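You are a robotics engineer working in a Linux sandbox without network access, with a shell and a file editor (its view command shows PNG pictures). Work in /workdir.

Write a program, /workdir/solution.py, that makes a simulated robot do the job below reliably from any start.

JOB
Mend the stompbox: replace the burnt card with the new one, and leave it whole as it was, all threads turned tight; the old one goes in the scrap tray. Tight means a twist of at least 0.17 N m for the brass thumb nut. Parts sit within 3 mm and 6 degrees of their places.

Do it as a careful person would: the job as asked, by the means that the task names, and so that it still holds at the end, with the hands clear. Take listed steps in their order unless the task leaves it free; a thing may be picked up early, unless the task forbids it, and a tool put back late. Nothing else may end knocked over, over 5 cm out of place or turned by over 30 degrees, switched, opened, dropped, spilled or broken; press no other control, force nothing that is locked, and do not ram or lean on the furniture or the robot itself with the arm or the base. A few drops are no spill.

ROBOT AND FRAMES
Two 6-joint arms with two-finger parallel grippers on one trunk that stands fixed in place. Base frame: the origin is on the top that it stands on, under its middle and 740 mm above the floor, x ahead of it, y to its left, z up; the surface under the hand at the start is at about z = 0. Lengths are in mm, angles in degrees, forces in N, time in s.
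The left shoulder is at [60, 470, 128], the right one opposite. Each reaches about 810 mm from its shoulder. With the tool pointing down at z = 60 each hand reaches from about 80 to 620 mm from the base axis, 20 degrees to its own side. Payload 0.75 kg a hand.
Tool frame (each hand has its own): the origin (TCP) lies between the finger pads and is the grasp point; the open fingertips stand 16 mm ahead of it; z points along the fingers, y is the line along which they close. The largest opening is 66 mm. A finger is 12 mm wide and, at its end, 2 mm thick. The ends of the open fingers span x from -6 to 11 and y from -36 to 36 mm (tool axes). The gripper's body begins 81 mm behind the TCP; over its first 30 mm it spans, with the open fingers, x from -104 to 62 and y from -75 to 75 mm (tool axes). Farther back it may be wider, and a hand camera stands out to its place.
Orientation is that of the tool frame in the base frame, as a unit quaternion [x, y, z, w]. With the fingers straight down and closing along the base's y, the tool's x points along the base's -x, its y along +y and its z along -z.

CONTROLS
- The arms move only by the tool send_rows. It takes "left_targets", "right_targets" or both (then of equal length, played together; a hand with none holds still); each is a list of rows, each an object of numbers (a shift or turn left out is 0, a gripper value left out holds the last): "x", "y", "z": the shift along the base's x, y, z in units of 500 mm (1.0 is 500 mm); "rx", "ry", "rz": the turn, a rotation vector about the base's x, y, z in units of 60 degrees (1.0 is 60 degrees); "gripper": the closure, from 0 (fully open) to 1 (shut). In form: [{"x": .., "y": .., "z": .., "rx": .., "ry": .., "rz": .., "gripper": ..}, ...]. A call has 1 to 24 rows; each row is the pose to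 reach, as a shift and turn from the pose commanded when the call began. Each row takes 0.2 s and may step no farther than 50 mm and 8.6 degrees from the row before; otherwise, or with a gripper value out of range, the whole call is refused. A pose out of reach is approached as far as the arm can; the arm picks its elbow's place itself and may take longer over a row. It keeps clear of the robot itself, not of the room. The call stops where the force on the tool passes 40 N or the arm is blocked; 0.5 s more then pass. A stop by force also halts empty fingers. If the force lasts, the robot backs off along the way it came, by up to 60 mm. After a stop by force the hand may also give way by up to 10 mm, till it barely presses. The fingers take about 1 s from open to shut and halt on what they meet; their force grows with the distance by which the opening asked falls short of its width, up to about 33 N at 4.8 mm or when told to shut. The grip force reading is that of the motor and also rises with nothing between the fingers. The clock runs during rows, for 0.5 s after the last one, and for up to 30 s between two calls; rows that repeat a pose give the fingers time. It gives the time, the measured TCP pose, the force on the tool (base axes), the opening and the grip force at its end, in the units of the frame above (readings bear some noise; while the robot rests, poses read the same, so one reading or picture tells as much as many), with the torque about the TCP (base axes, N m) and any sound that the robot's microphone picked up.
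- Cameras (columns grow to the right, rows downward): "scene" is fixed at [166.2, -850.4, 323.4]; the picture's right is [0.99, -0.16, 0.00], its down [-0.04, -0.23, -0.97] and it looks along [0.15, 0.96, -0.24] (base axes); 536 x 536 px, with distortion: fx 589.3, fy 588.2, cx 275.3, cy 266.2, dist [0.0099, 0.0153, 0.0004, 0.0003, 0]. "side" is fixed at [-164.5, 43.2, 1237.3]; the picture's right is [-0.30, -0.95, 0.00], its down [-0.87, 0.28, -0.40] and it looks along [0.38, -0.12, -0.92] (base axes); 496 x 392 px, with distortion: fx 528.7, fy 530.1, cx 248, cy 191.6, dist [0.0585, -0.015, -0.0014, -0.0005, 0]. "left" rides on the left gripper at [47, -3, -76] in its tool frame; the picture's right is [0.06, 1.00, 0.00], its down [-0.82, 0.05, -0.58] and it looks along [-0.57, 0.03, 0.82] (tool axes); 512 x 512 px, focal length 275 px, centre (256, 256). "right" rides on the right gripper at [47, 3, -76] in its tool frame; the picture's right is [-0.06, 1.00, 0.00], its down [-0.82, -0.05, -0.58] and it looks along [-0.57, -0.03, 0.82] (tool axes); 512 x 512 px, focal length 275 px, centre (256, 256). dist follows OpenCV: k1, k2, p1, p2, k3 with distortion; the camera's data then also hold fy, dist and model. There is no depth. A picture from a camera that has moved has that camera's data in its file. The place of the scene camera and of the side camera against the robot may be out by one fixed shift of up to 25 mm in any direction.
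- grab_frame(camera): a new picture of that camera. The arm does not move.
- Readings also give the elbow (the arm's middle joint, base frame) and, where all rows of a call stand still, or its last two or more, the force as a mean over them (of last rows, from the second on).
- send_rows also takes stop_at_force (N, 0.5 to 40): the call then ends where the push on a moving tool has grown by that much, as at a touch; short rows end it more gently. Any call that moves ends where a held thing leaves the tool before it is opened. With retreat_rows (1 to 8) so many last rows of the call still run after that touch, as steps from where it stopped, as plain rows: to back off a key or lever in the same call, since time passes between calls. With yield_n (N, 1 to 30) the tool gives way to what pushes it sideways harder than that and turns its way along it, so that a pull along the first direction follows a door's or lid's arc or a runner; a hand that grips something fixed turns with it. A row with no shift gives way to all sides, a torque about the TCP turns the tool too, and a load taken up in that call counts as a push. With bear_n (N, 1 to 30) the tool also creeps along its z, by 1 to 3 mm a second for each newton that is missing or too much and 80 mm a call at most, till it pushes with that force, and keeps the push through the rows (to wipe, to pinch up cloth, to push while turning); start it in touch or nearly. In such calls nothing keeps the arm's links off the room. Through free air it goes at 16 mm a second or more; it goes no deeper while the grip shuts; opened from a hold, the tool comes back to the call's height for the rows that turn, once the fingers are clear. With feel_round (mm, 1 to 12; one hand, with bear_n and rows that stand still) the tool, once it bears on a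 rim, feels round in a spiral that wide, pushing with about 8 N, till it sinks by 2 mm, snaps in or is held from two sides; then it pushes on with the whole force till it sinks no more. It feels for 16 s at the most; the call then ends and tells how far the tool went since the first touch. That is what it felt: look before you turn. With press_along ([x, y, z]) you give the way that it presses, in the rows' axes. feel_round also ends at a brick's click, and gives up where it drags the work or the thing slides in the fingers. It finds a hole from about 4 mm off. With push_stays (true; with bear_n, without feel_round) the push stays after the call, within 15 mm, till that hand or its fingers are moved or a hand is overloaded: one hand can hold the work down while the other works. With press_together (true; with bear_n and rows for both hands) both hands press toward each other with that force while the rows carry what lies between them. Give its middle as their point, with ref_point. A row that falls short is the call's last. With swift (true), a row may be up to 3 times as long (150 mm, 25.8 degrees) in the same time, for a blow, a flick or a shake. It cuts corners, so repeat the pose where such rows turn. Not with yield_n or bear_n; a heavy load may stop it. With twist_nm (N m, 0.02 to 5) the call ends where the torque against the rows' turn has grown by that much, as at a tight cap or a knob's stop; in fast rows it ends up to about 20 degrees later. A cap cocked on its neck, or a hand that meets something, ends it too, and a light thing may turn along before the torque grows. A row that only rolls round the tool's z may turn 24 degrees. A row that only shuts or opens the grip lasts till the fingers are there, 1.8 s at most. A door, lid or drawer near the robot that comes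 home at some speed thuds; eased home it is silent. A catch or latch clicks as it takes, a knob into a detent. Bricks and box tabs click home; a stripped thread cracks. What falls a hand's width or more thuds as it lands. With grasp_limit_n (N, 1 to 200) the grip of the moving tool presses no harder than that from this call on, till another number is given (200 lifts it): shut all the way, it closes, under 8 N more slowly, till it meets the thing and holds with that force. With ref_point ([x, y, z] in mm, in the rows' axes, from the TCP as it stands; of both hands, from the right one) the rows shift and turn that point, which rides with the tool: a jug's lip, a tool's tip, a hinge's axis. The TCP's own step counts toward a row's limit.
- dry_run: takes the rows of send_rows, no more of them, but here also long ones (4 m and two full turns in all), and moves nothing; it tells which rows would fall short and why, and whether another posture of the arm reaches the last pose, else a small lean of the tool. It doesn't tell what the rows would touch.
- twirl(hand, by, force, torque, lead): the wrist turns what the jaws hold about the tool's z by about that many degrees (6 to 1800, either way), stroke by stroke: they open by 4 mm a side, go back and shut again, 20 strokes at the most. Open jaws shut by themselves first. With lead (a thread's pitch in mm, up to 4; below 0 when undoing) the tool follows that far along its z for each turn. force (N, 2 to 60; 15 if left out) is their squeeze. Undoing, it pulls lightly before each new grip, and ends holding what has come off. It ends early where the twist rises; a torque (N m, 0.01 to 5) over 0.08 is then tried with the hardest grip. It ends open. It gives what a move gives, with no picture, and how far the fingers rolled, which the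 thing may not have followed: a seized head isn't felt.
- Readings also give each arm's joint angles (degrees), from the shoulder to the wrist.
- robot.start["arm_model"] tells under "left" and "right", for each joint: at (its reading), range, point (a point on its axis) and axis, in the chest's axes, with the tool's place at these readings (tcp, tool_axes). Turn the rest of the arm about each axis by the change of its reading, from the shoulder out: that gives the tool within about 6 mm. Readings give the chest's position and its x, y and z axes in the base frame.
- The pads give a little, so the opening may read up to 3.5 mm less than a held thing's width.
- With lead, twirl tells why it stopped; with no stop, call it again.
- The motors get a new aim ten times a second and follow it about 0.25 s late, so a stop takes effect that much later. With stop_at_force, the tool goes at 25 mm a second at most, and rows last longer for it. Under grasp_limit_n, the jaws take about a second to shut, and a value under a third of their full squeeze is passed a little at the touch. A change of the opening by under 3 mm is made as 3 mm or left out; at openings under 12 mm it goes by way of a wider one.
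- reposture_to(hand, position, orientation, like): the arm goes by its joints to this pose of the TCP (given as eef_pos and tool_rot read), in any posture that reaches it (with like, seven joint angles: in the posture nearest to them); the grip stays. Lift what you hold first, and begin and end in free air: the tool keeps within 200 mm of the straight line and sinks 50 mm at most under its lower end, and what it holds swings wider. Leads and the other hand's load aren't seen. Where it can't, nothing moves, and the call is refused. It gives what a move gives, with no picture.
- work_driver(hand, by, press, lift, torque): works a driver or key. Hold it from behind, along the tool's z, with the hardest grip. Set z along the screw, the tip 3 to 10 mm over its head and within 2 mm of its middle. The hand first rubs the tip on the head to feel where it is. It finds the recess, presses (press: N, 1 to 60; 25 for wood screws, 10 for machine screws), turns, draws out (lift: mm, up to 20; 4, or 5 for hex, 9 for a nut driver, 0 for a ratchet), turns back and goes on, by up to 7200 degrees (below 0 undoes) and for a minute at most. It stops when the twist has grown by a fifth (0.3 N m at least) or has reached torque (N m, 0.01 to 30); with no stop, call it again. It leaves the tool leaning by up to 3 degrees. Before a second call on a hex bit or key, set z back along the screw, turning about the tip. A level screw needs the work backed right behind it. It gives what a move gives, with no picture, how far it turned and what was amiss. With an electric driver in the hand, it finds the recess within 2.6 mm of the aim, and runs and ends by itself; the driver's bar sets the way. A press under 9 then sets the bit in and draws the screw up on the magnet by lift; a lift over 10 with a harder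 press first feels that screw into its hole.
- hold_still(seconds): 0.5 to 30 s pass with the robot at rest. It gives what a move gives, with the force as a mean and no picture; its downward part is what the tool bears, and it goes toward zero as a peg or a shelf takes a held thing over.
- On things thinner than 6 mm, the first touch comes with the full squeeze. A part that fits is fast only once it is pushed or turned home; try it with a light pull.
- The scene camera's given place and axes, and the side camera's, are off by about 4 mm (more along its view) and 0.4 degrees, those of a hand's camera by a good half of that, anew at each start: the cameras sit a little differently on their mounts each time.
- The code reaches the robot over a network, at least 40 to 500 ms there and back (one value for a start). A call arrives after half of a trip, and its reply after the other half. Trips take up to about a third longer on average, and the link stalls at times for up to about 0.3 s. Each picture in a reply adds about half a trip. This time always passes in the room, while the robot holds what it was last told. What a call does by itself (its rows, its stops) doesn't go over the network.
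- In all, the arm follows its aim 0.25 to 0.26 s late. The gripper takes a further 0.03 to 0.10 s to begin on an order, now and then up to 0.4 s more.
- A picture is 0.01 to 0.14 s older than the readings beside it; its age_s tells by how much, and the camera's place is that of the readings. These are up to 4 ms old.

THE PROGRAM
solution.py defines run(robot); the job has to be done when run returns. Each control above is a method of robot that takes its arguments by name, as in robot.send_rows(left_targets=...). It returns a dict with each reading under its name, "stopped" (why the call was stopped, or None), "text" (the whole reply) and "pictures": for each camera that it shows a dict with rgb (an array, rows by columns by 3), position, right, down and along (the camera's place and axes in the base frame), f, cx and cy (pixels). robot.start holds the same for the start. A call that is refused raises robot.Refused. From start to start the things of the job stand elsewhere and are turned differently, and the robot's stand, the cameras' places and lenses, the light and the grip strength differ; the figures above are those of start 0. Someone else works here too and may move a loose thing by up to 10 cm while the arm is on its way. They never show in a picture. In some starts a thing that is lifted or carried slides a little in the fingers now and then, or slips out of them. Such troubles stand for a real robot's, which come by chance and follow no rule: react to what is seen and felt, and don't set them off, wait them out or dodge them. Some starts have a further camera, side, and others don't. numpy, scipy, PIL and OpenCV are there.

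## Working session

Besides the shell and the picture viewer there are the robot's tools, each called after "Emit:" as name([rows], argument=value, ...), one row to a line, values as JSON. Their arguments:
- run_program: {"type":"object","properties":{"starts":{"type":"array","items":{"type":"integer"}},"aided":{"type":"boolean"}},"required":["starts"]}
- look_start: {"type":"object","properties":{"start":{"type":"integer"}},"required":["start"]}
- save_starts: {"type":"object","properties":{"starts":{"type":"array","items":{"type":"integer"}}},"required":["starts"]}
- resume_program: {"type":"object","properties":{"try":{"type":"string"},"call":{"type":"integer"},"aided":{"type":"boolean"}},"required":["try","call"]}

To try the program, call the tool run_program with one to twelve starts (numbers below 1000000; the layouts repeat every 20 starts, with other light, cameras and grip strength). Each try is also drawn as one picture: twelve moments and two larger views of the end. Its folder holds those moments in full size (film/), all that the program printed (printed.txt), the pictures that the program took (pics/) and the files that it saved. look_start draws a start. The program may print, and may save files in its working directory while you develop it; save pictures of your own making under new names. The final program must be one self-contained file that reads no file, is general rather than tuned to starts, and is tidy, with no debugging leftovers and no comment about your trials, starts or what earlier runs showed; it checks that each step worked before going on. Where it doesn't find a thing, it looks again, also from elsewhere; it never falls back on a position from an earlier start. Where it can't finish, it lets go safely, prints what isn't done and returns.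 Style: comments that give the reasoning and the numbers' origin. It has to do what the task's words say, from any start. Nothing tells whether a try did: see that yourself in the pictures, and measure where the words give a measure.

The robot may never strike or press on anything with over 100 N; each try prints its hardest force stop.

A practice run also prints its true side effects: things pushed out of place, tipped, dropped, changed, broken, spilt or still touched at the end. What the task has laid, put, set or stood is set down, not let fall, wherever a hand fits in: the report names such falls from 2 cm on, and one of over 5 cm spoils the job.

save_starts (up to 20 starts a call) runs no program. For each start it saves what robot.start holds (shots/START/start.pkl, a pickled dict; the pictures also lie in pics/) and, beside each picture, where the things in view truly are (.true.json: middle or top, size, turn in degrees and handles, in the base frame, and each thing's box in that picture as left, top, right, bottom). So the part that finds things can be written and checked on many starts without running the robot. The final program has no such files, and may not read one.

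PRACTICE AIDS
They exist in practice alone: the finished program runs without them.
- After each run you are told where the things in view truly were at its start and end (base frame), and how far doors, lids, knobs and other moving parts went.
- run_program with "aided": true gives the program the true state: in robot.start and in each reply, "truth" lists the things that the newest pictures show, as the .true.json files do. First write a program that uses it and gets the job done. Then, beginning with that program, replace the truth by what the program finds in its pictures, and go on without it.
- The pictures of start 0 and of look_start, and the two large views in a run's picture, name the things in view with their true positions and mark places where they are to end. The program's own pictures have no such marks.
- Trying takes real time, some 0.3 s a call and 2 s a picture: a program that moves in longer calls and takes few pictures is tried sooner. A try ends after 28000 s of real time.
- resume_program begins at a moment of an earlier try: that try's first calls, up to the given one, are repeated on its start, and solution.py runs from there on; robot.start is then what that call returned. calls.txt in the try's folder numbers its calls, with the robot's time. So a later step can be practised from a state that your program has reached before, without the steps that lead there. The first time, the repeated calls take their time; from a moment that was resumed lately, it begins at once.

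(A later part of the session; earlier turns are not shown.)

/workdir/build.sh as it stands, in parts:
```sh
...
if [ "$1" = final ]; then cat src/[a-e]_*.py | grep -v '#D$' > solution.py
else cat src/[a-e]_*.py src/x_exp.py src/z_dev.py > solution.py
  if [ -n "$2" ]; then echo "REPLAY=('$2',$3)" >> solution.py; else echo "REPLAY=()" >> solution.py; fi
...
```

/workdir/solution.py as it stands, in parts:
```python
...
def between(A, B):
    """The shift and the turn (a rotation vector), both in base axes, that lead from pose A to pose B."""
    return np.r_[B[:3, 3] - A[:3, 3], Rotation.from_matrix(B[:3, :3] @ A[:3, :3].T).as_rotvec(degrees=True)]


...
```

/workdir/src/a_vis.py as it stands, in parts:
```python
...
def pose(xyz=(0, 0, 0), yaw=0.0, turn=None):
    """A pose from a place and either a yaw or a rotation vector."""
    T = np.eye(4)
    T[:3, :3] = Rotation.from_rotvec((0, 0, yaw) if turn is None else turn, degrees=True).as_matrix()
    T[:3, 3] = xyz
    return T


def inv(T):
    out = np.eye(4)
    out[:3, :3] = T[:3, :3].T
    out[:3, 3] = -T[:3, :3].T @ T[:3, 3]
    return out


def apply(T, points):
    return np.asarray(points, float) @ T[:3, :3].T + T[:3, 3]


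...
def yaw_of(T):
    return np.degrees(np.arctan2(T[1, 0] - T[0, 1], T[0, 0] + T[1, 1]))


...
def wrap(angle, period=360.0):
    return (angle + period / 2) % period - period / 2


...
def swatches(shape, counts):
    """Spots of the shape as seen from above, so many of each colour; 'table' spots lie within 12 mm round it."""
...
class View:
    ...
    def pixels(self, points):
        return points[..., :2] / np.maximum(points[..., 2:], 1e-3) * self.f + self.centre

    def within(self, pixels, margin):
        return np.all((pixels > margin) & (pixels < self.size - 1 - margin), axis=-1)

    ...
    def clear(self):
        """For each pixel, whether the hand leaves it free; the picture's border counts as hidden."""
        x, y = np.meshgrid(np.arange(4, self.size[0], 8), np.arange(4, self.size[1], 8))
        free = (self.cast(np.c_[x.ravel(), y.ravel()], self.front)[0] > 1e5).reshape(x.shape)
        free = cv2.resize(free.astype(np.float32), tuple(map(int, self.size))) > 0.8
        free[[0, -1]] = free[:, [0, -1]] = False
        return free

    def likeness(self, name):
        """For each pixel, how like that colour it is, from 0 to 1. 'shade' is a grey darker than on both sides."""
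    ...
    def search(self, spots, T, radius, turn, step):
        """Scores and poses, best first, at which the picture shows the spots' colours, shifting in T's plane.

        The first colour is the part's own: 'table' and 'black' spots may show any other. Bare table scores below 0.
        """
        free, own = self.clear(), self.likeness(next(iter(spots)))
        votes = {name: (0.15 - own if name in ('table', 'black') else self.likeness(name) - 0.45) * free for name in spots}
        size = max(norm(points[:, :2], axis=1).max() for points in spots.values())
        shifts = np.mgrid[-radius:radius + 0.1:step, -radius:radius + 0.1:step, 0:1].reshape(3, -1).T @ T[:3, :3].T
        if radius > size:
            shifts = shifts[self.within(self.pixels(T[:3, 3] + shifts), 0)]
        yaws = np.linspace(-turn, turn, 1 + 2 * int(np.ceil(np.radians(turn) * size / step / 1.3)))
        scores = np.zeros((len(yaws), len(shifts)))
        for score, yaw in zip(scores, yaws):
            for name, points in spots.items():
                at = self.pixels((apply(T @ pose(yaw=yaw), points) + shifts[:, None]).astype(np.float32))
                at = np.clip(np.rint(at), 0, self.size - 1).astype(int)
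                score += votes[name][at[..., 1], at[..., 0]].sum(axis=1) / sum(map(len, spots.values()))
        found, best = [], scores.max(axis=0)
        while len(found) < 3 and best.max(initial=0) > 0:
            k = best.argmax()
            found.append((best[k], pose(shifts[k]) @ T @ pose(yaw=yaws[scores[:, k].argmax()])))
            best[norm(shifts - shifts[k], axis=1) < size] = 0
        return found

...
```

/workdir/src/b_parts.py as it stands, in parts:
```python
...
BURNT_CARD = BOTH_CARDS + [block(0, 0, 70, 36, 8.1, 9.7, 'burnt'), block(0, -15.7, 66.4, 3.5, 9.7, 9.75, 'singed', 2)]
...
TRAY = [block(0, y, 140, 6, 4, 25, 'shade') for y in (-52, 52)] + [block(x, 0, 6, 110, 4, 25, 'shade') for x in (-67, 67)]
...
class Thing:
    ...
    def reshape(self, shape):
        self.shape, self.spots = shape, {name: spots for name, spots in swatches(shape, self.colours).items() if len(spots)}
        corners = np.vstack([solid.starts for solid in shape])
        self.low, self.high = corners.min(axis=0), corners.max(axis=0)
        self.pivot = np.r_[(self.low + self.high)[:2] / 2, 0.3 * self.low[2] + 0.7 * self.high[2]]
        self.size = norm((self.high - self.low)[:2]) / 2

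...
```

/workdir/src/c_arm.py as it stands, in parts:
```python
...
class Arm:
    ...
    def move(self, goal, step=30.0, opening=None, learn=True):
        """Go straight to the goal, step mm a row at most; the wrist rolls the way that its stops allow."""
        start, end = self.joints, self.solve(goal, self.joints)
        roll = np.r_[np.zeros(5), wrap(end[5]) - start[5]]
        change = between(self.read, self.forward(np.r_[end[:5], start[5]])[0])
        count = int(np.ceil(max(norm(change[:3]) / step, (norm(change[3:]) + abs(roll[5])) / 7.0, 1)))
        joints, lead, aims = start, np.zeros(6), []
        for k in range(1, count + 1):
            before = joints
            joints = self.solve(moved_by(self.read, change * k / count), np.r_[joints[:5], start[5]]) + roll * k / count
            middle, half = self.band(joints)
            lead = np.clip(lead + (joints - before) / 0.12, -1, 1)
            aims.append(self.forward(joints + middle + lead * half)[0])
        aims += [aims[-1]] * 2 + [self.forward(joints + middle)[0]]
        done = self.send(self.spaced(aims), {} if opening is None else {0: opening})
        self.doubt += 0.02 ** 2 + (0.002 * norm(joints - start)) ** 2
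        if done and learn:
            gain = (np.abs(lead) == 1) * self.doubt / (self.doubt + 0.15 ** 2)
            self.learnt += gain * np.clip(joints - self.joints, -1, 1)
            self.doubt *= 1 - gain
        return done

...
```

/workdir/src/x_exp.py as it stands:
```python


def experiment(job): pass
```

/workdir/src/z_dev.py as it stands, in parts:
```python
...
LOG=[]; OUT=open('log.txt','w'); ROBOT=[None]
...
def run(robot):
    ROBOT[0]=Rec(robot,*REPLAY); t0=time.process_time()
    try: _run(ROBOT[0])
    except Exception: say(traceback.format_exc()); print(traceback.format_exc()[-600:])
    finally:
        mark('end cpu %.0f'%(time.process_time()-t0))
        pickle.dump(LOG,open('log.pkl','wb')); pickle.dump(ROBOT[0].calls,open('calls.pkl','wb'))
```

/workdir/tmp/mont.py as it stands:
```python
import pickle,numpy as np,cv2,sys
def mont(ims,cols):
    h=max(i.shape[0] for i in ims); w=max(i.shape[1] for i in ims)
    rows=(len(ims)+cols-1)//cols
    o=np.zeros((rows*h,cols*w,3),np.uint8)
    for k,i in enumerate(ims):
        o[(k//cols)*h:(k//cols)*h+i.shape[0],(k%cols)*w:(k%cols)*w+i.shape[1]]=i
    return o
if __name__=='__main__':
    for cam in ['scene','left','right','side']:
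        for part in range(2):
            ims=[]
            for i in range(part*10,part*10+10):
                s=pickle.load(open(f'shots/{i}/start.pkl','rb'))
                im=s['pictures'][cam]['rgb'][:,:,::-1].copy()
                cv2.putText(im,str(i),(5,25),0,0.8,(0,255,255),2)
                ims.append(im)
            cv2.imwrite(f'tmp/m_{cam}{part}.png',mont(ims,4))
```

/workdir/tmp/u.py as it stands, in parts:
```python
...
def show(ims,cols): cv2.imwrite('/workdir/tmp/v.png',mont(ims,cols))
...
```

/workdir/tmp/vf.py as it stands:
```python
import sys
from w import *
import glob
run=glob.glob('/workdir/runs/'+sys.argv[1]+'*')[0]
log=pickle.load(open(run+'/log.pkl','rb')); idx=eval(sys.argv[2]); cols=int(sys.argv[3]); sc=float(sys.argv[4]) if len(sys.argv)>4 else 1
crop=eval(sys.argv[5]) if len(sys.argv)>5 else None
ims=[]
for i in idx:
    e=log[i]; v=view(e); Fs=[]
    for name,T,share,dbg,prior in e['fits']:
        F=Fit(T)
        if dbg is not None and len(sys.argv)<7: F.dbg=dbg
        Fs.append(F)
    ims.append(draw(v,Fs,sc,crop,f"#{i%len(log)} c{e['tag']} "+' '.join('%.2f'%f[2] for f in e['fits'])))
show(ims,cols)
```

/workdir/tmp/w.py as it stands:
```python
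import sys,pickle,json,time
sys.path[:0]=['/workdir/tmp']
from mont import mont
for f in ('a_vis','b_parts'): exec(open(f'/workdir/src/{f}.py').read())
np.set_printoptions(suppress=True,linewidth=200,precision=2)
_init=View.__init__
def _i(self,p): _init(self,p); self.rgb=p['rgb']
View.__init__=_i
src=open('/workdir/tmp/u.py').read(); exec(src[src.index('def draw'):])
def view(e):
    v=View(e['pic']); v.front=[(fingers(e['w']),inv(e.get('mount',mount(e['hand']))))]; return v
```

Emit:
run_program(starts=[9], aided=true)

```text
start 9: the program ran to its end; ended at 417 s after 228 calls; force stops 0; side effects: pd burnt is still touched; picture: runs/021_start9/film.png
truly, at the start (base frame, mm): stompbox middle [239.0, 29.0, 29.0], turned -125.0 degrees; stompbox cover middle [266.0, 10.0, 28.0], turned -125.0 degrees; new card middle [360.0, 213.0, 22.0], turned -87.0 degrees; brass thumb nut middle [299.0, 55.0, 55.0], turned -125.0 degrees; brass thumb nut middle [234.0, -36.0, 55.0], turned -125.0 degrees; scrap tray top [360.0, -227.0, 4.0], turned -89.0 degrees; spares board middle [348.0, 212.0, 8.0], turned -87.0 degrees; scrap tray middle [360.0, -227.0, 13.0], turned -89.0 degrees; stompbox leaflet middle [649.0, -9.0, 133.0], turned -93.0 degrees; red synth plug middle [320.0, 455.0, 7.0], turned -90.0 degrees; blue synth plug middle [320.0, -456.0, 7.0], turned -90.0 degrees; red synth plug middle [320.0, 480.0, 7.0], turned -90.0 degrees; blue synth plug middle [320.0, -481.0, 7.0], turned -90.0 degrees; red synth lead middle [436.0, 468.0, 2.0]; blue synth lead middle [436.0, -468.0, 2.0]; yellow synth plug middle [320.0, 502.0, 7.0], turned -90.0 degrees
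truly, at the end (base frame, mm): stompbox middle [240.0, 34.0, 29.0], turned -126.0 degrees; stompbox cover middle [79.0, 211.0, 19.0], turned -127.0 degrees; new card middle [360.0, 213.0, 22.0], turned -87.0 degrees; brass thumb nut middle [157.0, 153.0, 9.0], turned 10.0 degrees; brass thumb nut middle [173.0, -109.0, 9.0], turned -109.0 degrees; burnt card middle [339.0, -170.0, 231.0], turned 179.0 degrees; scrap tray top [360.0, -227.0, 4.0], turned -89.0 degrees; scrap tray middle [360.0, -227.0, 13.0], turned -89.0 degrees; red synth plug middle [320.0, 455.0, 7.0], turned -90.0 degrees; red synth plug middle [320.0, 480.0, 7.0], turned -90.0 degrees; spares board middle [348.0, 212.0, 8.0], turned -87.0 degrees; yellow synth plug middle [320.0, 502.0, 7.0], turned -90.0 degrees; yellow synth plug middle [320.0, 526.0, 7.0], turned -90.0 degrees; purple synth plug middle [320.0, 548.0, 7.0], turned -90.0 degrees; purple synth plug middle [320.0, 572.0, 7.0], turned -90.0 degrees; red synth lead middle [436.0, 468.0, 2.0]
solution.py", line 973, in run
    Job(robot).run()
    ~~~~~~~~~~~~~~^^
  File "solution.py", line 967, in run
    self.scrap_card()
    ~~~~~~~~~~~~~~~^^
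  File "solution.py", line 953, in scrap_card
    self.approach(hand, self.tray, goal, hover=110)
    ~~~~~~~~~~~~~^^^^^^^^^^^^^^^^^^^^^^^^^^^^^^^^^^
  File "solution.py", line 827, in approach
    self.survey(thing, [hand], thing.pose[2, 3])
    ~~~~~~~~~~~^^^^^^^^^^^^^^^^^^^^^^^^^^^^^^^^^
  File "solution.py", line 811, in survey
    raise Stuck(f'the {thing.name} is nowhere in sight')
<run_path>.Stuck: the scrap tray is nowhere in sight
```

```bash
cd /workdir; grep -v "stroke" runs/021_start9/log.txt | cut -c1-200 | head -220
```

```text
1 left mount [-0.01  4.27  1.36] 0.96875
2 right mount [-2.62  0.69  0.79] 1.0
5   #0 l saw stompbox 0.85 235 at [224.84  16.27   6.23] -125.0 moved [ -55.16 -103.73    6.23 -124.98] lean [1.74 0.82] spare 109
6   #1 l saw new card 0.86 194 at [351.3  205.38   6.85] -86.3 moved [ 71.3   85.38  -2.15 -86.29] lean [3.27 0.67] spare 109
9 tray score 0.15
9   #2 r saw scrap tray 0.00 0 at [ 357. -236.    0.] 92.5 moved [  77.  -116.     0.    92.5] lean [0. 0.] spare 111
12   #3 l saw stompbox 0.93 502 at [234.16  24.19   2.92] -123.8 moved [-9.36  3.2  -3.25  1.22] lean [4.15 1.65] spare 95
17   #4 l saw stompbox 0.94 460 at [234.96  24.18   3.24] -123.6 moved [-0.28  0.73  0.33  0.24] lean [4.29 1.71] spare 107
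17    align [ 1.02  0.47  0.43 -0.21  0.14  0.4 ]
19   #5 l saw stompbox 0.96 468 at [235.11  23.97   3.32] -123.6 moved [ 0.12  0.24  0.08 -0.02] lean [4.31 1.73] spare 107
19    align [ 0.01 -0.66  0.39 -0.25  0.03  0.13]
24   #6 l saw stompbox 0.92 428 at [235.3   23.69   3.52] -123.4 moved [0.13 0.31 0.2  0.16] lean [4.26 1.73] spare 111
24    align [ 0.31 -0.33  0.18 -0.15 -0.18  0.2 ]
41 hold thumb nut 23.2
42 free place thumb nut [150. 150.] -123.41732762580683 62.132034355964265
46   #7 held thumb nut 0.70 49 moved [ 0.16 -0.5   0.59  0.    0.04 -0.  ] at [-0.49 -0.06 22.36] sd [0.61 0.47 0.98 0.69 0.69 0.01]
48    lower [ 0.1  -0.5   0.48] bend 1.4 
49    lower [ 0.1  -0.2   0.26] bend 1.4 
50    lower [ 0.    0.   -0.25] bend 1.4 
51    lower [-0.5   0.6   0.23] bend 1.4 
52    lower [-0.3   0.9  -0.19] bend 1.4 
53    lower [ 0.3   1.3  -0.31] bend 1.4 
54    lower [0.1  0.5  0.27] bend 1.4 
55    lower [-0.2  -0.2   0.56] bend 1.4 
56    lower [ 0.2  -0.4   1.84] bend 1.4 
57    lower [ 0.5  -1.1   3.12] bend 1.4 
61   #8 l saw thumb nut 0.97 57 at [148.8 149.2   4.5] 143.6 moved [1.79 0.93 1.76 0.  ] lean [4.26 1.73] spare 256
61 ===== nut off t=131
65   #9 r saw stompbox 0.94 480 at [242.07  20.12   0.68] -123.9 moved [-0.75  7.62 -2.84 -0.44] lean [ 0.38 -2.06] spare 111
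70   #10 r saw stompbox 0.94 451 at [242.1   20.61   1.08] -123.8 moved [-0.27 -0.19  0.4   0.08] lean [ 0.4  -2.16] spare 112
70    align [ 1.77  0.11 -0.22 -0.25 -0.03  0.01]
75   #11 r saw stompbox 0.95 454 at [242.14  20.53   1.38] -123.8 moved [ 0.06  0.08  0.31 -0.04] lean [ 0.44 -2.18] spare 111
75    align [ 0.57  0.17  0.11  0.09  0.05 -0.12]
77   #12 r saw stompbox 0.92 438 at [241.9   20.67   1.03] -123.8 moved [ 0.02 -0.27 -0.35  0.05] lean [ 0.46 -2.22] spare 116
77    align [ 0.86  0.7  -0.    0.07 -0.04  0.04]
82   #13 r saw stompbox 0.89 409 at [242.    20.76   0.92] -123.8 moved [-0.13  0.03 -0.1  -0.  ] lean [ 0.44 -2.18] spare 115
82    align [ 0.07 -0.54 -0.07 -0.19  0.18  0.02]
99 hold thumb nut 23.2
100 free place thumb nut [ 180. -120.] -123.76354057554026 64.10111606515107
105   #14 held thumb nut 0.72 51 moved [ 0.76  0.88  1.22 -0.01  0.05 -0.  ] at [-1.92 -0.16 23.47] sd [0.53 0.28 0.8  0.68 0.69 0.01]
107    lower [-0.3   0.4  -0.47] bend 1.5 
108    lower [-0.3  -0.5   0.35] bend 1.5 
109    lower [-0.2  -0.3   0.08] bend 1.5 
110    lower [-0.7  -0.7   0.21] bend 1.5 
111    lower [-0.3   0.   -0.07] bend 1.5 
112    lower [-0.3   0.5   0.96] bend 1.5 
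113    lower [ 0.1  -0.1   0.09] bend 1.5 
114    lower [-0.7   0.    0.12] bend 1.5 
115    lower [-0.5   0.9   1.04] bend 1.5 
116    lower [-0.3   1.3   2.47] bend 1.5 
117    lower [-0.3  1.4  4. ] bend 1.5 
121   #15 r saw thumb nut 1.00 60 at [ 178.37 -118.12    1.82] 18.5 moved [-1.5   0.18  2.    0.  ] lean [ 0.44 -2.18] spare 208
121 ===== nut off t=260
123 free place cover [ 70. 210.] -123.76354057554026 60.810762496729865
123 side grip left 0 1.1521990713586703
125   #16 l saw stompbox 0.95 651 at [234.12  25.17   4.24] -123.8 moved [ 0.71 -9.    3.32 -0.04] lean [4.   1.86] spare 69
128   #17 l saw stompbox 0.96 684 at [233.96  24.92   4.21] -123.4 moved [ 0.3   0.01 -0.03  0.36] lean [3.76 1.85] spare 84
128    align [ 0.01  0.63  0.43 -0.03 -0.05  0.33]
133   #18 l saw stompbox 0.95 765 at [234.08  24.71   4.43] -123.2 moved [0.1  0.22 0.22 0.22] lean [3.74 1.83] spare 90
133    align [ 0.42  0.07  1.47 -0.11  0.01  0.12]
138   #19 l saw stompbox 0.95 744 at [233.9   24.53   4.24] -123.2 moved [ 0.25 -0.05 -0.19 -0.03] lean [3.77 1.83] spare 89
138    align [-0.17  1.55 -0.67  0.13  0.12 -0.03]
143   #20 l saw stompbox 0.95 755 at [234.06  24.79   4.24] -123.2 moved [-0.3  -0.    0.    0.02] lean [3.74 1.83] spare 89
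143    align [ 0.63  0.74  0.89 -0.04 -0.08 -0.16]
148   #21 l saw stompbox 0.95 756 at [234.15  24.78   4.04] -123.2 moved [-0.04  0.08 -0.2  -0.02] lean [3.75 1.84] spare 89
148    align [ 0.09 -0.37 -0.06 -0.4   0.07 -0.09]
149 hold cover 51.5
151   #22 held cover 0.98 729 moved [-0.06 -0.27 -0.38 -0.11 -0.15 -0.11] at [ 3.87 -0.01 38.18] sd [0.09 0.05 0.14 0.29 0.13 0.07]
151   #22 l saw stompbox 0.81 76 at [234.12  24.83   4.  ] -123.4 moved [-0.03 -0.06 -0.05 -0.18] lean [3.87 1.72] spare 86
156   #23 held cover 1.00 803 moved [-0.14  0.03  0.11  0.03 -0.15  0.04] at [ 3.73  0.02 38.29] sd [0.06 0.04 0.08 0.28 0.09 0.06]
158    lower [ 0.  -1.1  0.5] bend 1.1 
159    lower [-0.7 -0.8  0.1] bend 1.1 
160    lower [-0.5  0.4 -0.2] bend 1.1 
161    lower [-0.6 -0.4  0.2] bend 1.1 
162    lower [-0.4 -1.5  0.3] bend 1.1 
163    lower [ 0.4 -0.3  0. ] bend 1.1 
164    lower [-0.6  0.1 -0.1] bend 1.1 
165    lower [-0.6 -0.1 -0.2] bend 1.1 
166    lower [-0.3 -0.2  0.6] bend 1.1 
167    lower [-0.2 -1.3  1. ] bend 1.1 
168    lower [-0.1 -1.7  2.1] bend 1.1 
169    lower [ 0.3 -2.1  3.1] bend 1.1 
173   #24 l saw cover 1.00 622 at [ 69.3  207.27   3.03] -123.8 moved [ 0.49 -0.54  0.23 -0.29] lean [3.34 1.99] spare 308
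173 ===== cover off t=334
175 side grip right 0 0.20128841415897683
178   #25 r saw stompbox 0.85 451 at [243.79  20.34   1.15] -124.0 moved [-1.52 10.29 -2.85 -0.54] lean [ 0.68 -2.74] spare 54
183   #26 r saw stompbox 0.82 380 at [243.73  20.15   1.53] -124.0 moved [ 0.24  0.09  0.37 -0.01] lean [ 0.61 -2.76] spare 59
183    align [ 0.58 -0.67  0.57  0.15  0.13  0.03]
188   #27 r saw stompbox 0.77 324 at [243.34  20.2    1.62] -123.9 moved [ 0.18 -0.36  0.1   0.09] lean [ 0.8  -2.74] spare 64
188    align [-0.27 -1.98  0.49 -0.34 -0.01  0.06]
193   #28 r saw stompbox 0.77 330 at [243.49  20.42   1.48] -123.9 moved [-0.28  0.05 -0.14 -0.04] lean [ 0.81 -2.68] spare 63
193    align [-0.4  -0.73 -0.85  0.07 -0.02  0.01]
198   #29 r saw stompbox 0.75 310 at [243.43  20.05   1.76] -123.9 moved [ 0.32  0.16  0.28 -0.03] lean [ 0.82 -2.62] spare 64
198    align [-0.44 -0.8   0.35  0.13 -0.07 -0.02]
201   #30 r saw stompbox 0.78 334 at [243.53  20.22   1.53] -123.9 moved [-0.21 -0.02 -0.23  0.03] lean [ 0.83 -2.59] spare 64
201    align [-0.58 -1.09 -1.06 -0.06  0.01  0.02]
206   #31 r saw stompbox 0.78 330 at [243.4   20.2    1.54] -123.9 moved [ 0.08 -0.09  0.01 -0.01] lean [ 0.85 -2.65] spare 64
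206    align [-0.32 -0.47 -0.47 -0.03 -0.04  0.01]
207 hold burnt card 16.7
208 pry 4  [276.7   3.6  39.6] f [5.9, 10.3, -0.6] tq -0.05 w 16.7 33.3 q6 7.4 lag -0.08  
209 pry 8  [277.5   3.1  39.3] f [4.9, 10.1, -1.6] tq -0.10 w 16.7 33.3 q6 4.8 lag -0.17  
210 pry 12  [278.7   3.1  39.2] f [4.5, 8.5, -3.1] tq -0.12 w 16.7 33.1 q6 1.7 lag 0.05  
211 pry 16  [279.3   2.5  38.3] f [6.3, 9.5, -2.9] tq -0.11 w 16.7 33.1 q6 -1.4 lag 0.28  
212 pry 20  [279.6   3.   39.4] f [4.1, 6.4, -5.8] tq -0.00 w 16.7 33.1 q6 -3.6 lag -0.48  
213 pry 24  [281.1   1.9  38.4] f [3.4, 4.6, -5.3] tq -0.01 w 16.9 33.0 q6 -6.8 lag -0.12  
214 HEARD pop
214 pry 28  [280.5   4.8  46.2] f [-2.1, -0.9, -1.1] tq 0.05 w 16.9 32.6 q6 -9.4 lag -0.49 {'heard': 'pop'} 
217   #32 held burnt card 0.81 167 moved [ 0.79 -0.74  0.25  0.71  0.32 -0.19] at [ 5.79  1.75 29.6 ] sd [0.12 0.24 0.29 1.23 0.53 0.22]
217 NOT FOUND stompbox 30
220   #33 held burnt card 0.70 147 moved [ 0.01  0.01  0.13 -0.05  0.01  0.03] at [ 5.8   1.76 29.72] sd [0.11 0.23 0.26 1.17 0.48 0.23]
220 tray score 0.11
220 NOT FOUND scrap tray 45
222   #34 held burnt card 0.88 176 moved [ 0.01  0.02  0.05  0.02 -0.01  0.  ] at [ 5.81  1.78 29.77] sd [0.13 0.22 0.27 1.13 0.5  0.22]
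222 tray score 0.09
222 NOT FOUND scrap tray 150
224   #35 held burnt card 0.93 197 moved [ 0.03 -0.   -0.07  0.03  0.13 -0.  ] at [ 5.84  1.77 29.7 ] sd [0.11 0.22 0.23 1.1  0.44 0.2 ]
224 tray score 0.08
224 NOT FOUND scrap tray 230
226   #36 held burnt card 0.91 193 moved [ 0.02  0.01 -0.04 -0.11 -0.02  0.04] at [ 5.86  1.78 29.66] sd [0.11 0.23 0.24 1.13 0.45 0.2 ]
226 tray score 0.09
226 NOT FOUND scrap tray 230
228   #37 held burnt card 0.91 193 moved [ 0.02  0.01  0.06  0.04  0.04 -0.  ] at [ 5.89  1.79 29.72] sd [0.11 0.22 0.22 1.09 0.43 0.19]
228 tray score 0.11
228 NOT FOUND scrap tray 230
228 Traceback (most recent call last):
  File "solution.py", line 1016, in run
    try: _run(ROBOT[0])
         ~~~~^^^^^^^^^^
  File "solution.py", line 973, in run
    Job(robot).run()
    ~~~~~~~~~~~~~~^^
  File "solution.py", line 967, in run
    self.scrap_card()
    ~~~~~~~~~~~~~~~^^
  File "solution.py", line 953, in scrap_card
    self.approach(hand, self.tray, goal, hover=110)
    ~~~~~~~~~~~~~^^^^^^^^^^^^^^^^^^^^^^^^^^^^^^^^^^
  File "solution.py", line 827, in approach
    self.survey(thing, [hand], thing.pose[2, 3])
    ~~~~~~~~~~~^^^^^^^^^^^^^^^^^^^^^^^^^^^^^^^^^
  File "solution.py", line 811, in survey
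    raise Stuck(f'the {thing.name} is nowhere in sight')
<run_path>.Stuck: the scrap tray is nowhere in sight

228 ===== end cpu 15 t=417
```

```bash
cd /workdir/tmp; python vf.py 021 "[2,7,22,27,32,33,34,35]" 4 0.8
```

```text
(no output)
```

View /workdir/tmp/v.png

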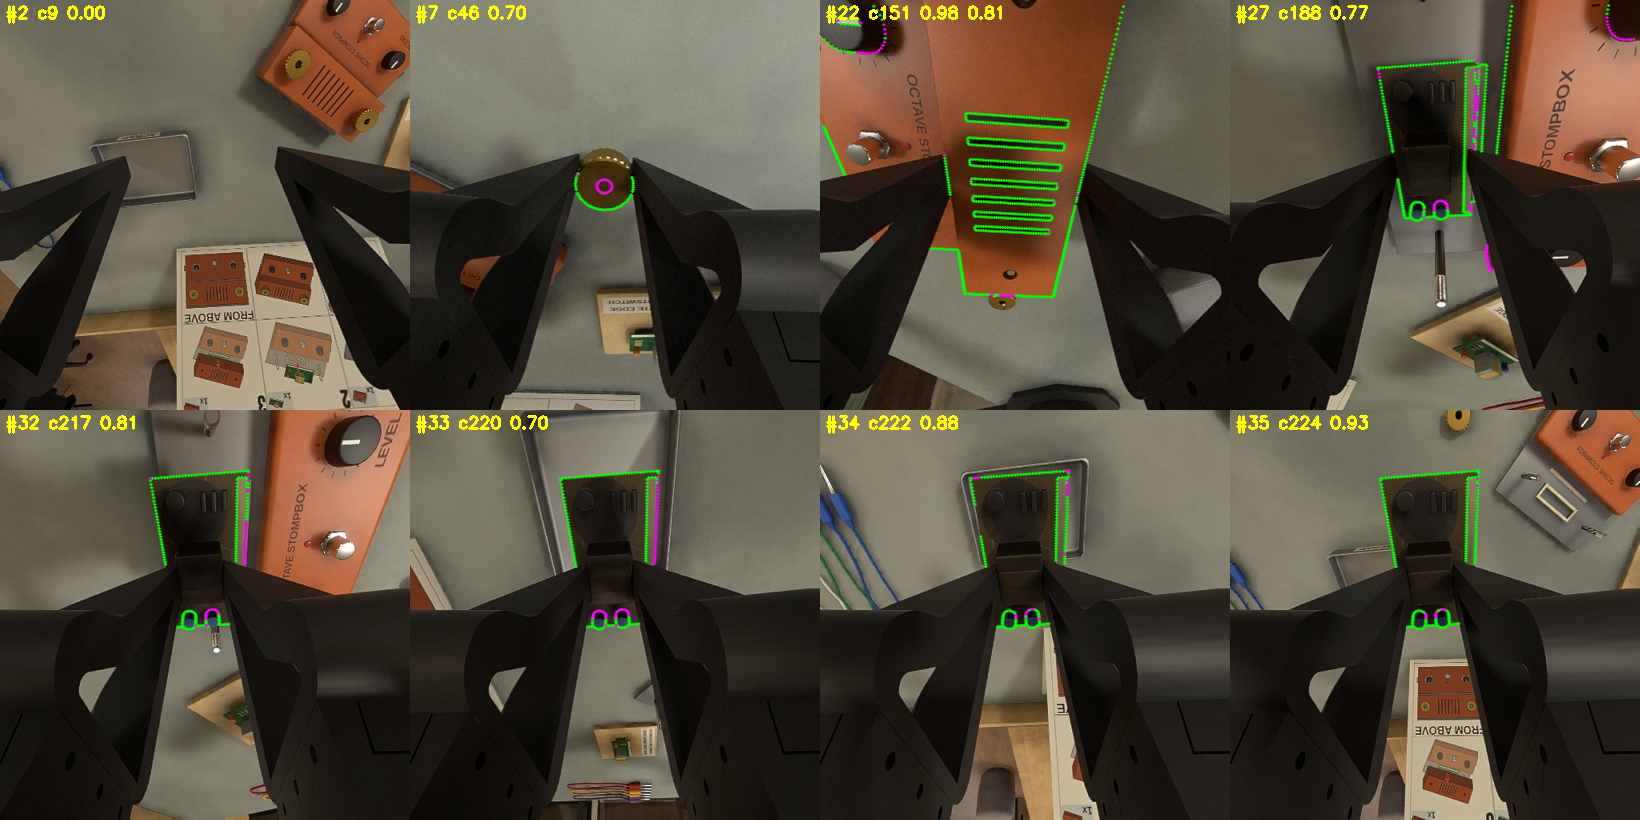

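```bash
cd /workdir; python - <<'E'
s=open('src/c_arm.py').read()
s=s.replace("""        self.doubt += 0.02 ** 2""","""        JL.append((ROBOT[0].k - 1, self.side, start, joints, self.joints, lead, self.learnt.copy(), half, between(goal, self.read), learn))  #D
        self.doubt += 0.02 ** 2""")
open('src/c_arm.py','w').write(s)
s=open('src/z_dev.py').read()
s=s.replace("LOG=[];","LOG=[]; JL=[];").replace("pickle.dump(LOG,","pickle.dump(JL,open('jl.pkl','wb')); pickle.dump(LOG,")
open('src/z_dev.py','w').write(s)
E
cat > tmp/replay.py <<'E'
"""Replays a run offline with the present solution.py (dev build), in tmp/rp."""
import sys,os,glob,pickle,subprocess
run=os.path.basename(glob.glob('/workdir/runs/'+sys.argv[1]+'*')[0])
src=''.join(open(f).read() for f in sorted(glob.glob('/workdir/src/[a-e]_*.py'))+['/workdir/src/x_exp.py','/workdir/src/z_dev.py'])
os.makedirs('/workdir/tmp/rp',exist_ok=True); os.chdir('/workdir/tmp/rp')
open('s.py','w').write(src)
g={'__name__':'s'}; exec(compile(src,'s.py','exec'),g); g['REPLAY']=(run,int(sys.argv[2]) if len(sys.argv)>2 else 10**6)
class R:
    Refused=Exception; start=None
g['run'](R())
E
python tmp/replay.py 021 | tail -3; python - <<'E'
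import pickle,numpy as np
np.set_printoptions(suppress=True,linewidth=220,precision=2,sign='+',floatmode='fixed')
for k,side,start,want,got,lead,learnt,half,miss,learn in pickle.load(open('/workdir/tmp/rp/jl.pkl','rb')):
    if 124<k<149 or 176<k<207: print(k,side[0],'want',want-start,'err',got-want,'learnt',learnt,'miss',miss[:3])
print(half)
E
```

```text
    raise Stuck(f'the {thing.name} is nowhere in sight')
s.Stuck: the scrap tray is nowhere in sight

126 l want [+0.79 -0.65 +5.77 -0.22 -5.70 +0.40] err [-0.11 +0.11 -0.35 +0.20 +0.02 -0.09] learnt [+0.13 +0.12 -0.32 +0.09 +0.03 +0.11] miss [+0.89 -1.29 +0.86]
127 l want [+0.11 -0.11 +0.35 -0.20 -0.02 +0.09] err [+0.12 +0.04 -0.03 -0.27 +0.01 +0.20] learnt [+0.18 +0.07 -0.17 -0.08 +0.02 +0.15] miss [-0.11 -0.09 -0.24]
129 l want [-0.02 +1.15 +2.29 +0.05 -3.48 +0.07] err [-0.00 +0.08 -0.29 -0.02 +0.11 +0.23] learnt [+0.18 +0.07 -0.16 +0.04 +0.02 +0.15] miss [+0.52 -0.90 +0.79]
130 l want [+0.00 -0.08 +0.29 +0.02 -0.11 -0.23] err [+0.02 +0.02 +0.28 +0.01 +0.05 +0.07] learnt [+0.18 +0.05 -0.08 +0.04 -0.01 +0.15] miss [-0.88 +1.40 -1.61]
131 l want [-0.02 -0.02 -0.28 -0.01 -0.05 -0.07] err [+0.01 +0.07 -0.38 -0.04 -0.14 +0.09] learnt [+0.18 +0.05 -0.14 +0.04 -0.01 +0.12] miss [+1.02 -2.10 +1.29]
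132 l want [-0.01 -0.07 +0.38 +0.04 +0.14 -0.09] err [+0.01 +0.08 +0.14 -0.00 -0.09 +0.06] learnt [+0.18 +0.05 -0.07 +0.04 -0.01 +0.12] miss [-0.28 +0.40 -1.41]
134 l want [-0.07 -0.14 -0.05 +0.06 +0.10 +0.04] err [+0.06 -0.33 +0.35 -0.01 -0.26 +0.04] learnt [+0.18 +0.05 -0.09 +0.04 +0.01 +0.12] miss [-0.59 +0.21 +1.17]
135 l want [-0.06 +0.33 -0.35 +0.01 +0.26 -0.04] err [+0.07 +0.00 +0.17 +0.13 -0.08 +0.11] learnt [+0.18 +0.14 -0.09 +0.04 +0.01 +0.12] miss [-1.19 +0.11 -0.83]
136 l want [-0.07 -0.00 -0.17 -0.13 +0.08 -0.11] err [+0.05 +0.01 -0.24 +0.11 -0.02 +0.01] learnt [+0.18 +0.14 -0.12 +0.04 +0.03 +0.12] miss [-0.19 -1.49 +1.17]
137 l want [-0.05 -0.01 +0.24 -0.11 +0.02 -0.01] err [+0.04 +0.06 -0.24 -0.01 +0.05 +0.04] learnt [+0.18 +0.14 -0.08 +0.00 +0.03 +0.12] miss [+0.11 -0.99 +0.67]
139 l want [-0.08 -0.14 +0.38 +0.06 -0.07 -0.14] err [+0.04 -0.12 +0.30 -0.01 -0.07 +0.05] learnt [+0.18 +0.14 -0.05 +0.00 +0.03 +0.12] miss [-0.70 +0.90 -0.44]
140 l want [-0.04 +0.12 -0.30 +0.01 +0.07 -0.05] err [+0.03 +0.04 +0.33 +0.11 -0.15 +0.10] learnt [+0.18 +0.17 -0.09 +0.00 +0.03 +0.11] miss [-1.10 +0.80 -1.94]
141 l want [-0.03 -0.04 -0.33 -0.11 +0.15 -0.10] err [+0.02 +0.01 +0.30 +0.11 -0.32 -0.18] learnt [+0.18 +0.16 -0.14 +0.00 +0.03 +0.11] miss [-0.60 +0.20 -1.54]
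142 l want [-0.02 -0.01 -0.30 -0.11 +0.32 +0.18] err [+0.04 -0.05 +0.29 +0.10 -0.25 +0.11] learnt [+0.18 +0.16 -0.18 +0.00 +0.11 +0.11] miss [-0.80 +0.20 -0.94]
144 l want [-0.08 -0.19 +0.15 -0.06 -0.03 -0.21] err [+0.05 +0.00 +0.15 +0.13 -0.16 -0.16] learnt [+0.18 +0.16 -0.21 +0.00 +0.16 +0.08] miss [-0.87 -0.16 -0.74]
145 l want [-0.05 -0.00 -0.15 -0.13 +0.16 +0.16] err [+0.04 -0.00 +0.10 +0.12 -0.23 -0.01] learnt [+0.18 +0.16 -0.23 +0.00 +0.16 +0.11] miss [-0.57 -0.56 -0.44]
146 l want [-0.04 +0.00 -0.10 -0.12 +0.23 +0.01] err [+0.04 -0.04 +0.12 +0.12 -0.21 -0.01] learnt [+0.18 +0.16 -0.25 -0.04 +0.21 +0.11] miss [-0.57 -0.46 -0.24]
147 l want [-0.04 +0.04 -0.12 -0.12 +0.21 +0.01] err [+0.05 +0.01 -0.04 -0.23 +0.37 +0.14] learnt [+0.18 +0.16 -0.25 -0.07 +0.24 +0.11] miss [-0.27 +1.14 +0.06]
177 r want [+0.04 +0.49 +1.35 +0.00 -2.06 +0.10] err [-0.06 -0.07 +0.43 +0.01 -0.30 -0.10] learnt [+0.14 +0.17 -0.25 -0.05 -0.13 +0.04] miss [+0.14 -0.84 -1.60]
179 r want [-1.04 +1.28 +2.17 -0.30 -2.95 -0.39] err [+0.32 +0.18 -0.43 -0.05 -0.04 -0.09] learnt [+0.14 +0.20 -0.43 -0.05 -0.00 +0.04] miss [-1.74 +2.89 +0.55]
180 r want [-0.32 -0.18 +0.43 +0.05 +0.04 +0.09] err [+0.13 +0.15 -0.39 -0.04 -0.06 +0.23] learnt [+0.00 +0.15 -0.30 -0.01 +0.01 +0.08] miss [-0.24 +2.09 +0.55]
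181 r want [-0.13 -0.15 +0.39 +0.04 +0.06 -0.23] err [+0.10 +0.07 -0.04 +0.04 -0.40 +0.03] learnt [-0.04 +0.11 -0.21 -0.01 +0.01 +0.08] miss [-0.34 +1.79 -0.45]
182 r want [-0.10 -0.07 +0.04 -0.04 +0.40 -0.03] err [+0.12 +0.03 -0.02 -0.18 +0.08 +0.24] learnt [-0.06 +0.10 -0.20 -0.01 +0.01 +0.08] miss [-0.54 -0.01 -0.15]
184 r want [-0.16 +1.02 +2.35 +0.18 -3.46 -0.18] err [+0.10 +0.21 -0.27 +0.15 +0.27 -0.01] learnt [-0.06 +0.10 -0.20 -0.01 -0.01 +0.08] miss [-1.28 +0.65 -0.53]
185 r want [-0.10 -0.21 +0.27 -0.15 -0.27 +0.01] err [+0.11 -0.22 +0.39 -0.07 -0.23 +0.05] learnt [-0.08 +0.06 -0.14 -0.08 -0.07 +0.08] miss [-0.98 -0.35 +0.07]
186 r want [-0.11 +0.22 -0.39 +0.07 +0.23 -0.05] err [+0.08 +0.12 -0.01 -0.06 -0.17 +0.17] learnt [-0.08 +0.10 -0.21 -0.06 -0.02 +0.08] miss [-0.28 +0.65 -1.03]
187 r want [-0.08 -0.12 +0.01 +0.06 +0.17 -0.17] err [+0.09 +0.03 +0.08 -0.11 -0.43 +0.20] learnt [-0.08 +0.08 -0.21 -0.06 +0.01 +0.08] miss [+0.02 +1.15 -0.73]
189 r want [-0.01 -0.21 +0.31 -0.15 +0.22 -0.03] err [-0.03 +0.06 -0.04 -0.15 +0.14 +0.02] learnt [-0.08 +0.08 -0.21 -0.06 +0.08 +0.03] miss [+0.54 -0.67 -0.32]
190 r want [+0.03 -0.06 +0.04 +0.15 -0.14 -0.02] err [-0.00 +0.13 -0.05 -0.10 +0.34 +0.03] learnt [-0.08 +0.07 -0.20 -0.02 +0.05 +0.03] miss [-0.16 -1.17 -0.82]
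191 r want [+0.00 -0.13 +0.05 +0.10 -0.34 -0.03] err [-0.05 +0.05 +0.03 -0.03 -0.15 +0.13] learnt [-0.08 +0.07 -0.20 +0.00 +0.00 +0.03] miss [+0.64 +0.03 -0.62]
192 r want [+0.05 -0.05 -0.03 +0.03 +0.15 -0.13] err [-0.03 +0.05 -0.19 -0.05 +0.24 +0.15] learnt [-0.08 +0.06 -0.20 +0.00 +0.03 +0.03] miss [+0.44 -0.17 +0.58]
194 r want [+0.00 -0.19 +0.52 +0.01 -0.39 -0.00] err [-0.06 +0.00 -0.19 -0.01 +0.02 -0.03] learnt [-0.08 +0.06 -0.20 +0.00 -0.01 -0.00] miss [+0.86 +0.56 +0.92]
195 r want [+0.06 -0.00 +0.19 +0.01 -0.02 +0.03] err [-0.01 -0.13 +0.21 -0.02 -0.09 +0.13] learnt [-0.08 +0.06 -0.17 +0.00 -0.01 -0.00] miss [-0.04 -0.54 +0.12]
196 r want [+0.01 +0.13 -0.21 +0.02 +0.09 -0.13] err [-0.04 +0.12 -0.07 -0.03 -0.06 +0.10] learnt [-0.08 +0.06 -0.20 +0.00 -0.01 -0.00] miss [+0.56 +0.16 -0.78]
197 r want [+0.04 -0.12 +0.07 +0.03 +0.06 -0.10] err [-0.00 +0.13 -0.15 -0.05 +0.16 +0.04] learnt [-0.08 +0.04 -0.19 +0.00 -0.01 -0.03] miss [+0.16 -0.14 -0.48]
199 r want [+0.01 -0.35 +0.56 -0.01 -0.36 +0.03] err [-0.06 -0.27 +0.21 +0.11 -0.27 +0.02] learnt [-0.08 +0.02 -0.19 +0.00 -0.01 -0.03] miss [+0.33 +0.25 +1.44]
200 r want [+0.06 +0.27 -0.21 -0.11 +0.27 -0.02] err [-0.05 -0.05 -0.06 +0.07 +0.09 +0.03] learnt [-0.08 +0.06 -0.22 +0.00 +0.04 -0.03] miss [+0.23 -0.05 +0.74]
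202 r want [+0.01 -0.17 +0.52 -0.02 -0.30 +0.01] err [-0.03 +0.00 -0.20 +0.04 -0.04 +0.09] learnt [-0.08 +0.06 -0.22 +0.00 +0.02 -0.03] miss [+0.62 +0.95 +0.97]
203 r want [+0.03 -0.00 +0.20 -0.04 +0.04 -0.09] err [-0.00 -0.03 -0.09 -0.03 -0.21 +0.14] learnt [-0.08 +0.06 -0.19 +0.00 +0.03 -0.03] miss [+0.62 +1.05 +0.67]
204 r want [+0.00 +0.03 +0.09 +0.03 +0.21 -0.14] err [-0.02 -0.04 +0.02 -0.02 +0.25 +0.03] learnt [-0.08 +0.06 -0.17 +0.00 +0.03 -0.03] miss [-0.18 -0.95 +0.27]
205 r want [+0.02 +0.04 -0.02 +0.02 -0.25 -0.03] err [-0.06 -0.08 +0.06 +0.09 +0.04 +0.06] learnt [-0.08 +0.06 -0.17 +0.00 -0.01 -0.03] miss [+0.12 -0.35 +0.47]
[+0.17 +0.66 +0.42 +0.13 +0.15 +0.22]
```

```bash
cd /workdir; python - <<'E'
s=open('src/a_vis.py').read()
old=s[s.index("        free, own = self.clear()"):s.index("        found, best = [], scores.max")]
new='''        free, own = self.clear(), self.likeness(next(iter(spots)))
        votes = {name: np.dstack([0.15 - own if name in ('table', 'black') else self.likeness(name) - 0.45,
                                  np.ones_like(own)]) * free[..., None] for name in spots}
        size = max(norm(points[:, :2], axis=1).max() for points in spots.values())
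        shifts = np.mgrid[-radius:radius + 0.1:step, -radius:radius + 0.1:step, 0:1].reshape(3, -1).T @ T[:3, :3].T
        if radius > size:
            shifts = shifts[self.within(self.pixels(T[:3, 3] + shifts), 0)]
        yaws = np.linspace(-turn, turn, 1 + 2 * int(np.ceil(np.radians(turn) * size / step / 1.3)))
        sums = np.zeros((len(yaws), len(shifts), 2))
        for total, yaw in zip(sums, yaws):
            for name, points in spots.items():
                at = self.pixels((apply(T @ pose(yaw=yaw), points) + shifts[:, None]).astype(np.float32))
                at = np.clip(np.rint(at), 0, self.size - 1).astype(int)
                total += votes[name][at[..., 1], at[..., 0]].sum(axis=1)
        # The mean over the spots in sight; a pose that has under half of them in sight loses by it.
        scores = sums[..., 0] / np.maximum(sums[..., 1], 0.5 * sum(map(len, spots.values())))
'''
s=s.replace(old,new)
open('src/a_vis.py','w').write(s)
E
cd tmp; cat > t26.py <<'E'
from w import *
import glob
sp=swatches(TRAY,dict(shade=60,table=40))
def sc(v,T,r):
    out=''
    for _,P in v.search(sp,T,r,90,5):
        s,P=v.search(sp,P,8,5,2)[0]; W=v.cam@P; out+='(%.2f %d %d %d)'%(s,W[0,3],W[1,3],wrap(yaw_of(W)+90,180)-90)
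    return out
for k in range(20):
    s=pickle.load(open(f'../shots/{k}/start.pkl','rb')); o=''
    for h in ('right','left'):
        v=view(dict(pic=s['pictures'][h],w=66,hand=h)); v.cam=v.read
        o+=sc(v,inv(v.read)@pose((300,s[h+'_eef_pos'][1],0)),200)+' | '
    print(k,o)
log=pickle.load(open('/workdir/runs/021_start9/log.pkl','rb'))
for i in (2,33,34,35,36,37):
    e=log[i]; v=view(e); v.cam=e['tool']@e['mount']
    if e['fits'][0][0]=='burnt card': v.front.append((BURNT_CARD,e['fits'][0][1]))
    print(i,sc(v,inv(v.cam)@pose((340,-200,0)),150))
e=log[7]; ims=[cv2.resize(log[i]['pic']['rgb'][165:285,195:315,::-1],None,fx=5,fy=5,interpolation=cv2.INTER_CUBIC) for i in (7,14,6)]
ims+=[cv2.resize(log[i]['pic']['rgb'][140:260,195:315,::-1],None,fx=5,fy=5,interpolation=cv2.INTER_CUBIC) for i in (8,15,13)]
show(ims,3)
E
python t26.py
```

```text
0 (0.19 374 -282 -74)(0.10 463 -191 -160)(0.10 250 -99 -44) | (0.12 475 -152 -153)(0.17 271 -69 -45)(0.12 338 159 -91) | 
1 (0.20 366 -197 -77)(0.07 475 -138 -173)(0.03 254 -230 -169) | (0.12 325 358 -95)(0.12 341 226 -93) | 
2 (0.22 323 -199 -71)(0.10 413 -114 -169)(0.09 217 -248 -157) | (0.07 299 221 -52)(0.06 388 120 -50)(0.04 477 -42 -130) | 
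3 (0.24 250 -205 -160)(0.15 487 138 -3)(0.06 260 30 -76) | (0.04 255 272 -78)(0.03 363 353 -168)(0.02 475 -15 -84) | 
4 (0.19 316 -184 -92)(0.06 241 -263 -31)(0.04 276 -57 -87) | (0.12 295 206 -92)(0.08 496 124 -97)(0.02 508 24 -78) | 
5 (0.18 354 -216 -92)(0.06 393 -351 -88)(0.05 230 30 -52) | (0.11 338 222 -97)(0.05 240 269 -86)(0.05 260 131 -22) | 
6 (0.18 305 -221 -116)(0.10 249 -341 -118)(0.07 412 -142 -150) | (0.13 306 215 -79)(0.06 286 91 -167)(0.04 419 265 -165) | 
7 (0.23 260 -211 -147)(0.09 490 145 -2)(0.03 249 -69 -165) | (0.16 275 258 -87)(0.05 484 169 -97)(0.02 499 51 -44) | 
8 (0.19 304 -154 -78)(0.07 190 -176 -170)(0.05 396 -43 -179) | (0.17 296 267 -109)(0.07 198 314 -19)(0.05 243 160 -50) | 
9 (0.19 361 -235 -80)(0.08 244 -237 -173)(0.03 474 55 -102) | (0.16 337 187 -87)(0.13 250 19 -39)(0.08 354 -60 -36) | 
10 (0.21 276 -196 -92)(0.08 480 -273 -121)(0.07 275 -328 -89) | (0.14 283 224 -100)(0.07 236 100 -102)(0.03 500 -79 -58) | 
11 (0.22 310 -239 -96)(0.11 198 -202 -14)(0.05 413 -163 -71) | (0.08 303 161 -117)(0.06 475 -21 -159)(0.03 250 245 -93) | 
12 (0.20 351 -213 -103)(0.08 456 -266 -26)(0.08 361 -20 -95) | (0.14 337 153 -95)(0.05 237 210 -94)(0.03 267 -61 -53) | 
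13 (0.17 288 -232 -80)(0.14 495 -317 -18)(0.11 406 13 -101) | (0.09 274 193 -165)(0.06 416 -63 -110)(0.03 227 330 -80) | 
14 (0.18 302 -213 -99)(0.08 426 -218 -27)(0.03 494 -136 -91) | (0.10 253 40 -163)(0.04 319 225 -86)(0.04 487 14 -115) | 
15 (0.19 307 -208 -92)(0.08 241 -286 -28)(0.09 354 -302 -131) | (0.08 203 350 -80)(0.10 297 247 -100)(0.05 224 161 -28) | 
16 (0.24 328 -190 -70)(0.10 224 -241 -161)(0.06 247 -90 -172) | (0.08 283 211 -90)(0.05 212 -6 -89)(0.03 228 113 -16) | 
17 (0.19 295 -212 -92)(0.10 266 -332 -174)(0.02 493 71 -1) | (0.20 274 219 -95)(0.06 490 -4 -104)(0.03 270 351 -93) | 
18 (0.19 317 -236 -69)(0.09 241 -330 -73)(0.06 498 -270 -10) | (0.12 255 -17 -139)(0.07 288 201 -169)(0.03 474 32 -105) | 
19 (0.31 289 -209 -97)(0.17 269 -67 -108)(0.09 503 -154 -88) | (0.18 316 204 -118)(0.17 389 -99 -99)(0.13 280 -67 -10) | 
2 (0.15 357 -239 -93)(0.05 332 -103 -93)(0.02 195 -111 -6)
33 (0.25 367 -231 -88)(0.11 249 -247 -1)(0.09 471 -247 -108)
34 (0.19 366 -240 -85)(0.05 471 -237 -30)(0.06 284 -252 -151)
35 (0.15 317 -69 -122)(0.09 466 -175 -96)(0.08 354 -224 -78)
36 (0.17 341 -220 -179)(0.11 307 -56 -32)(0.10 235 -154 -125)
37 (0.21 364 -231 -91)(0.14 481 -260 -11)(0.05 253 -224 -76)
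```

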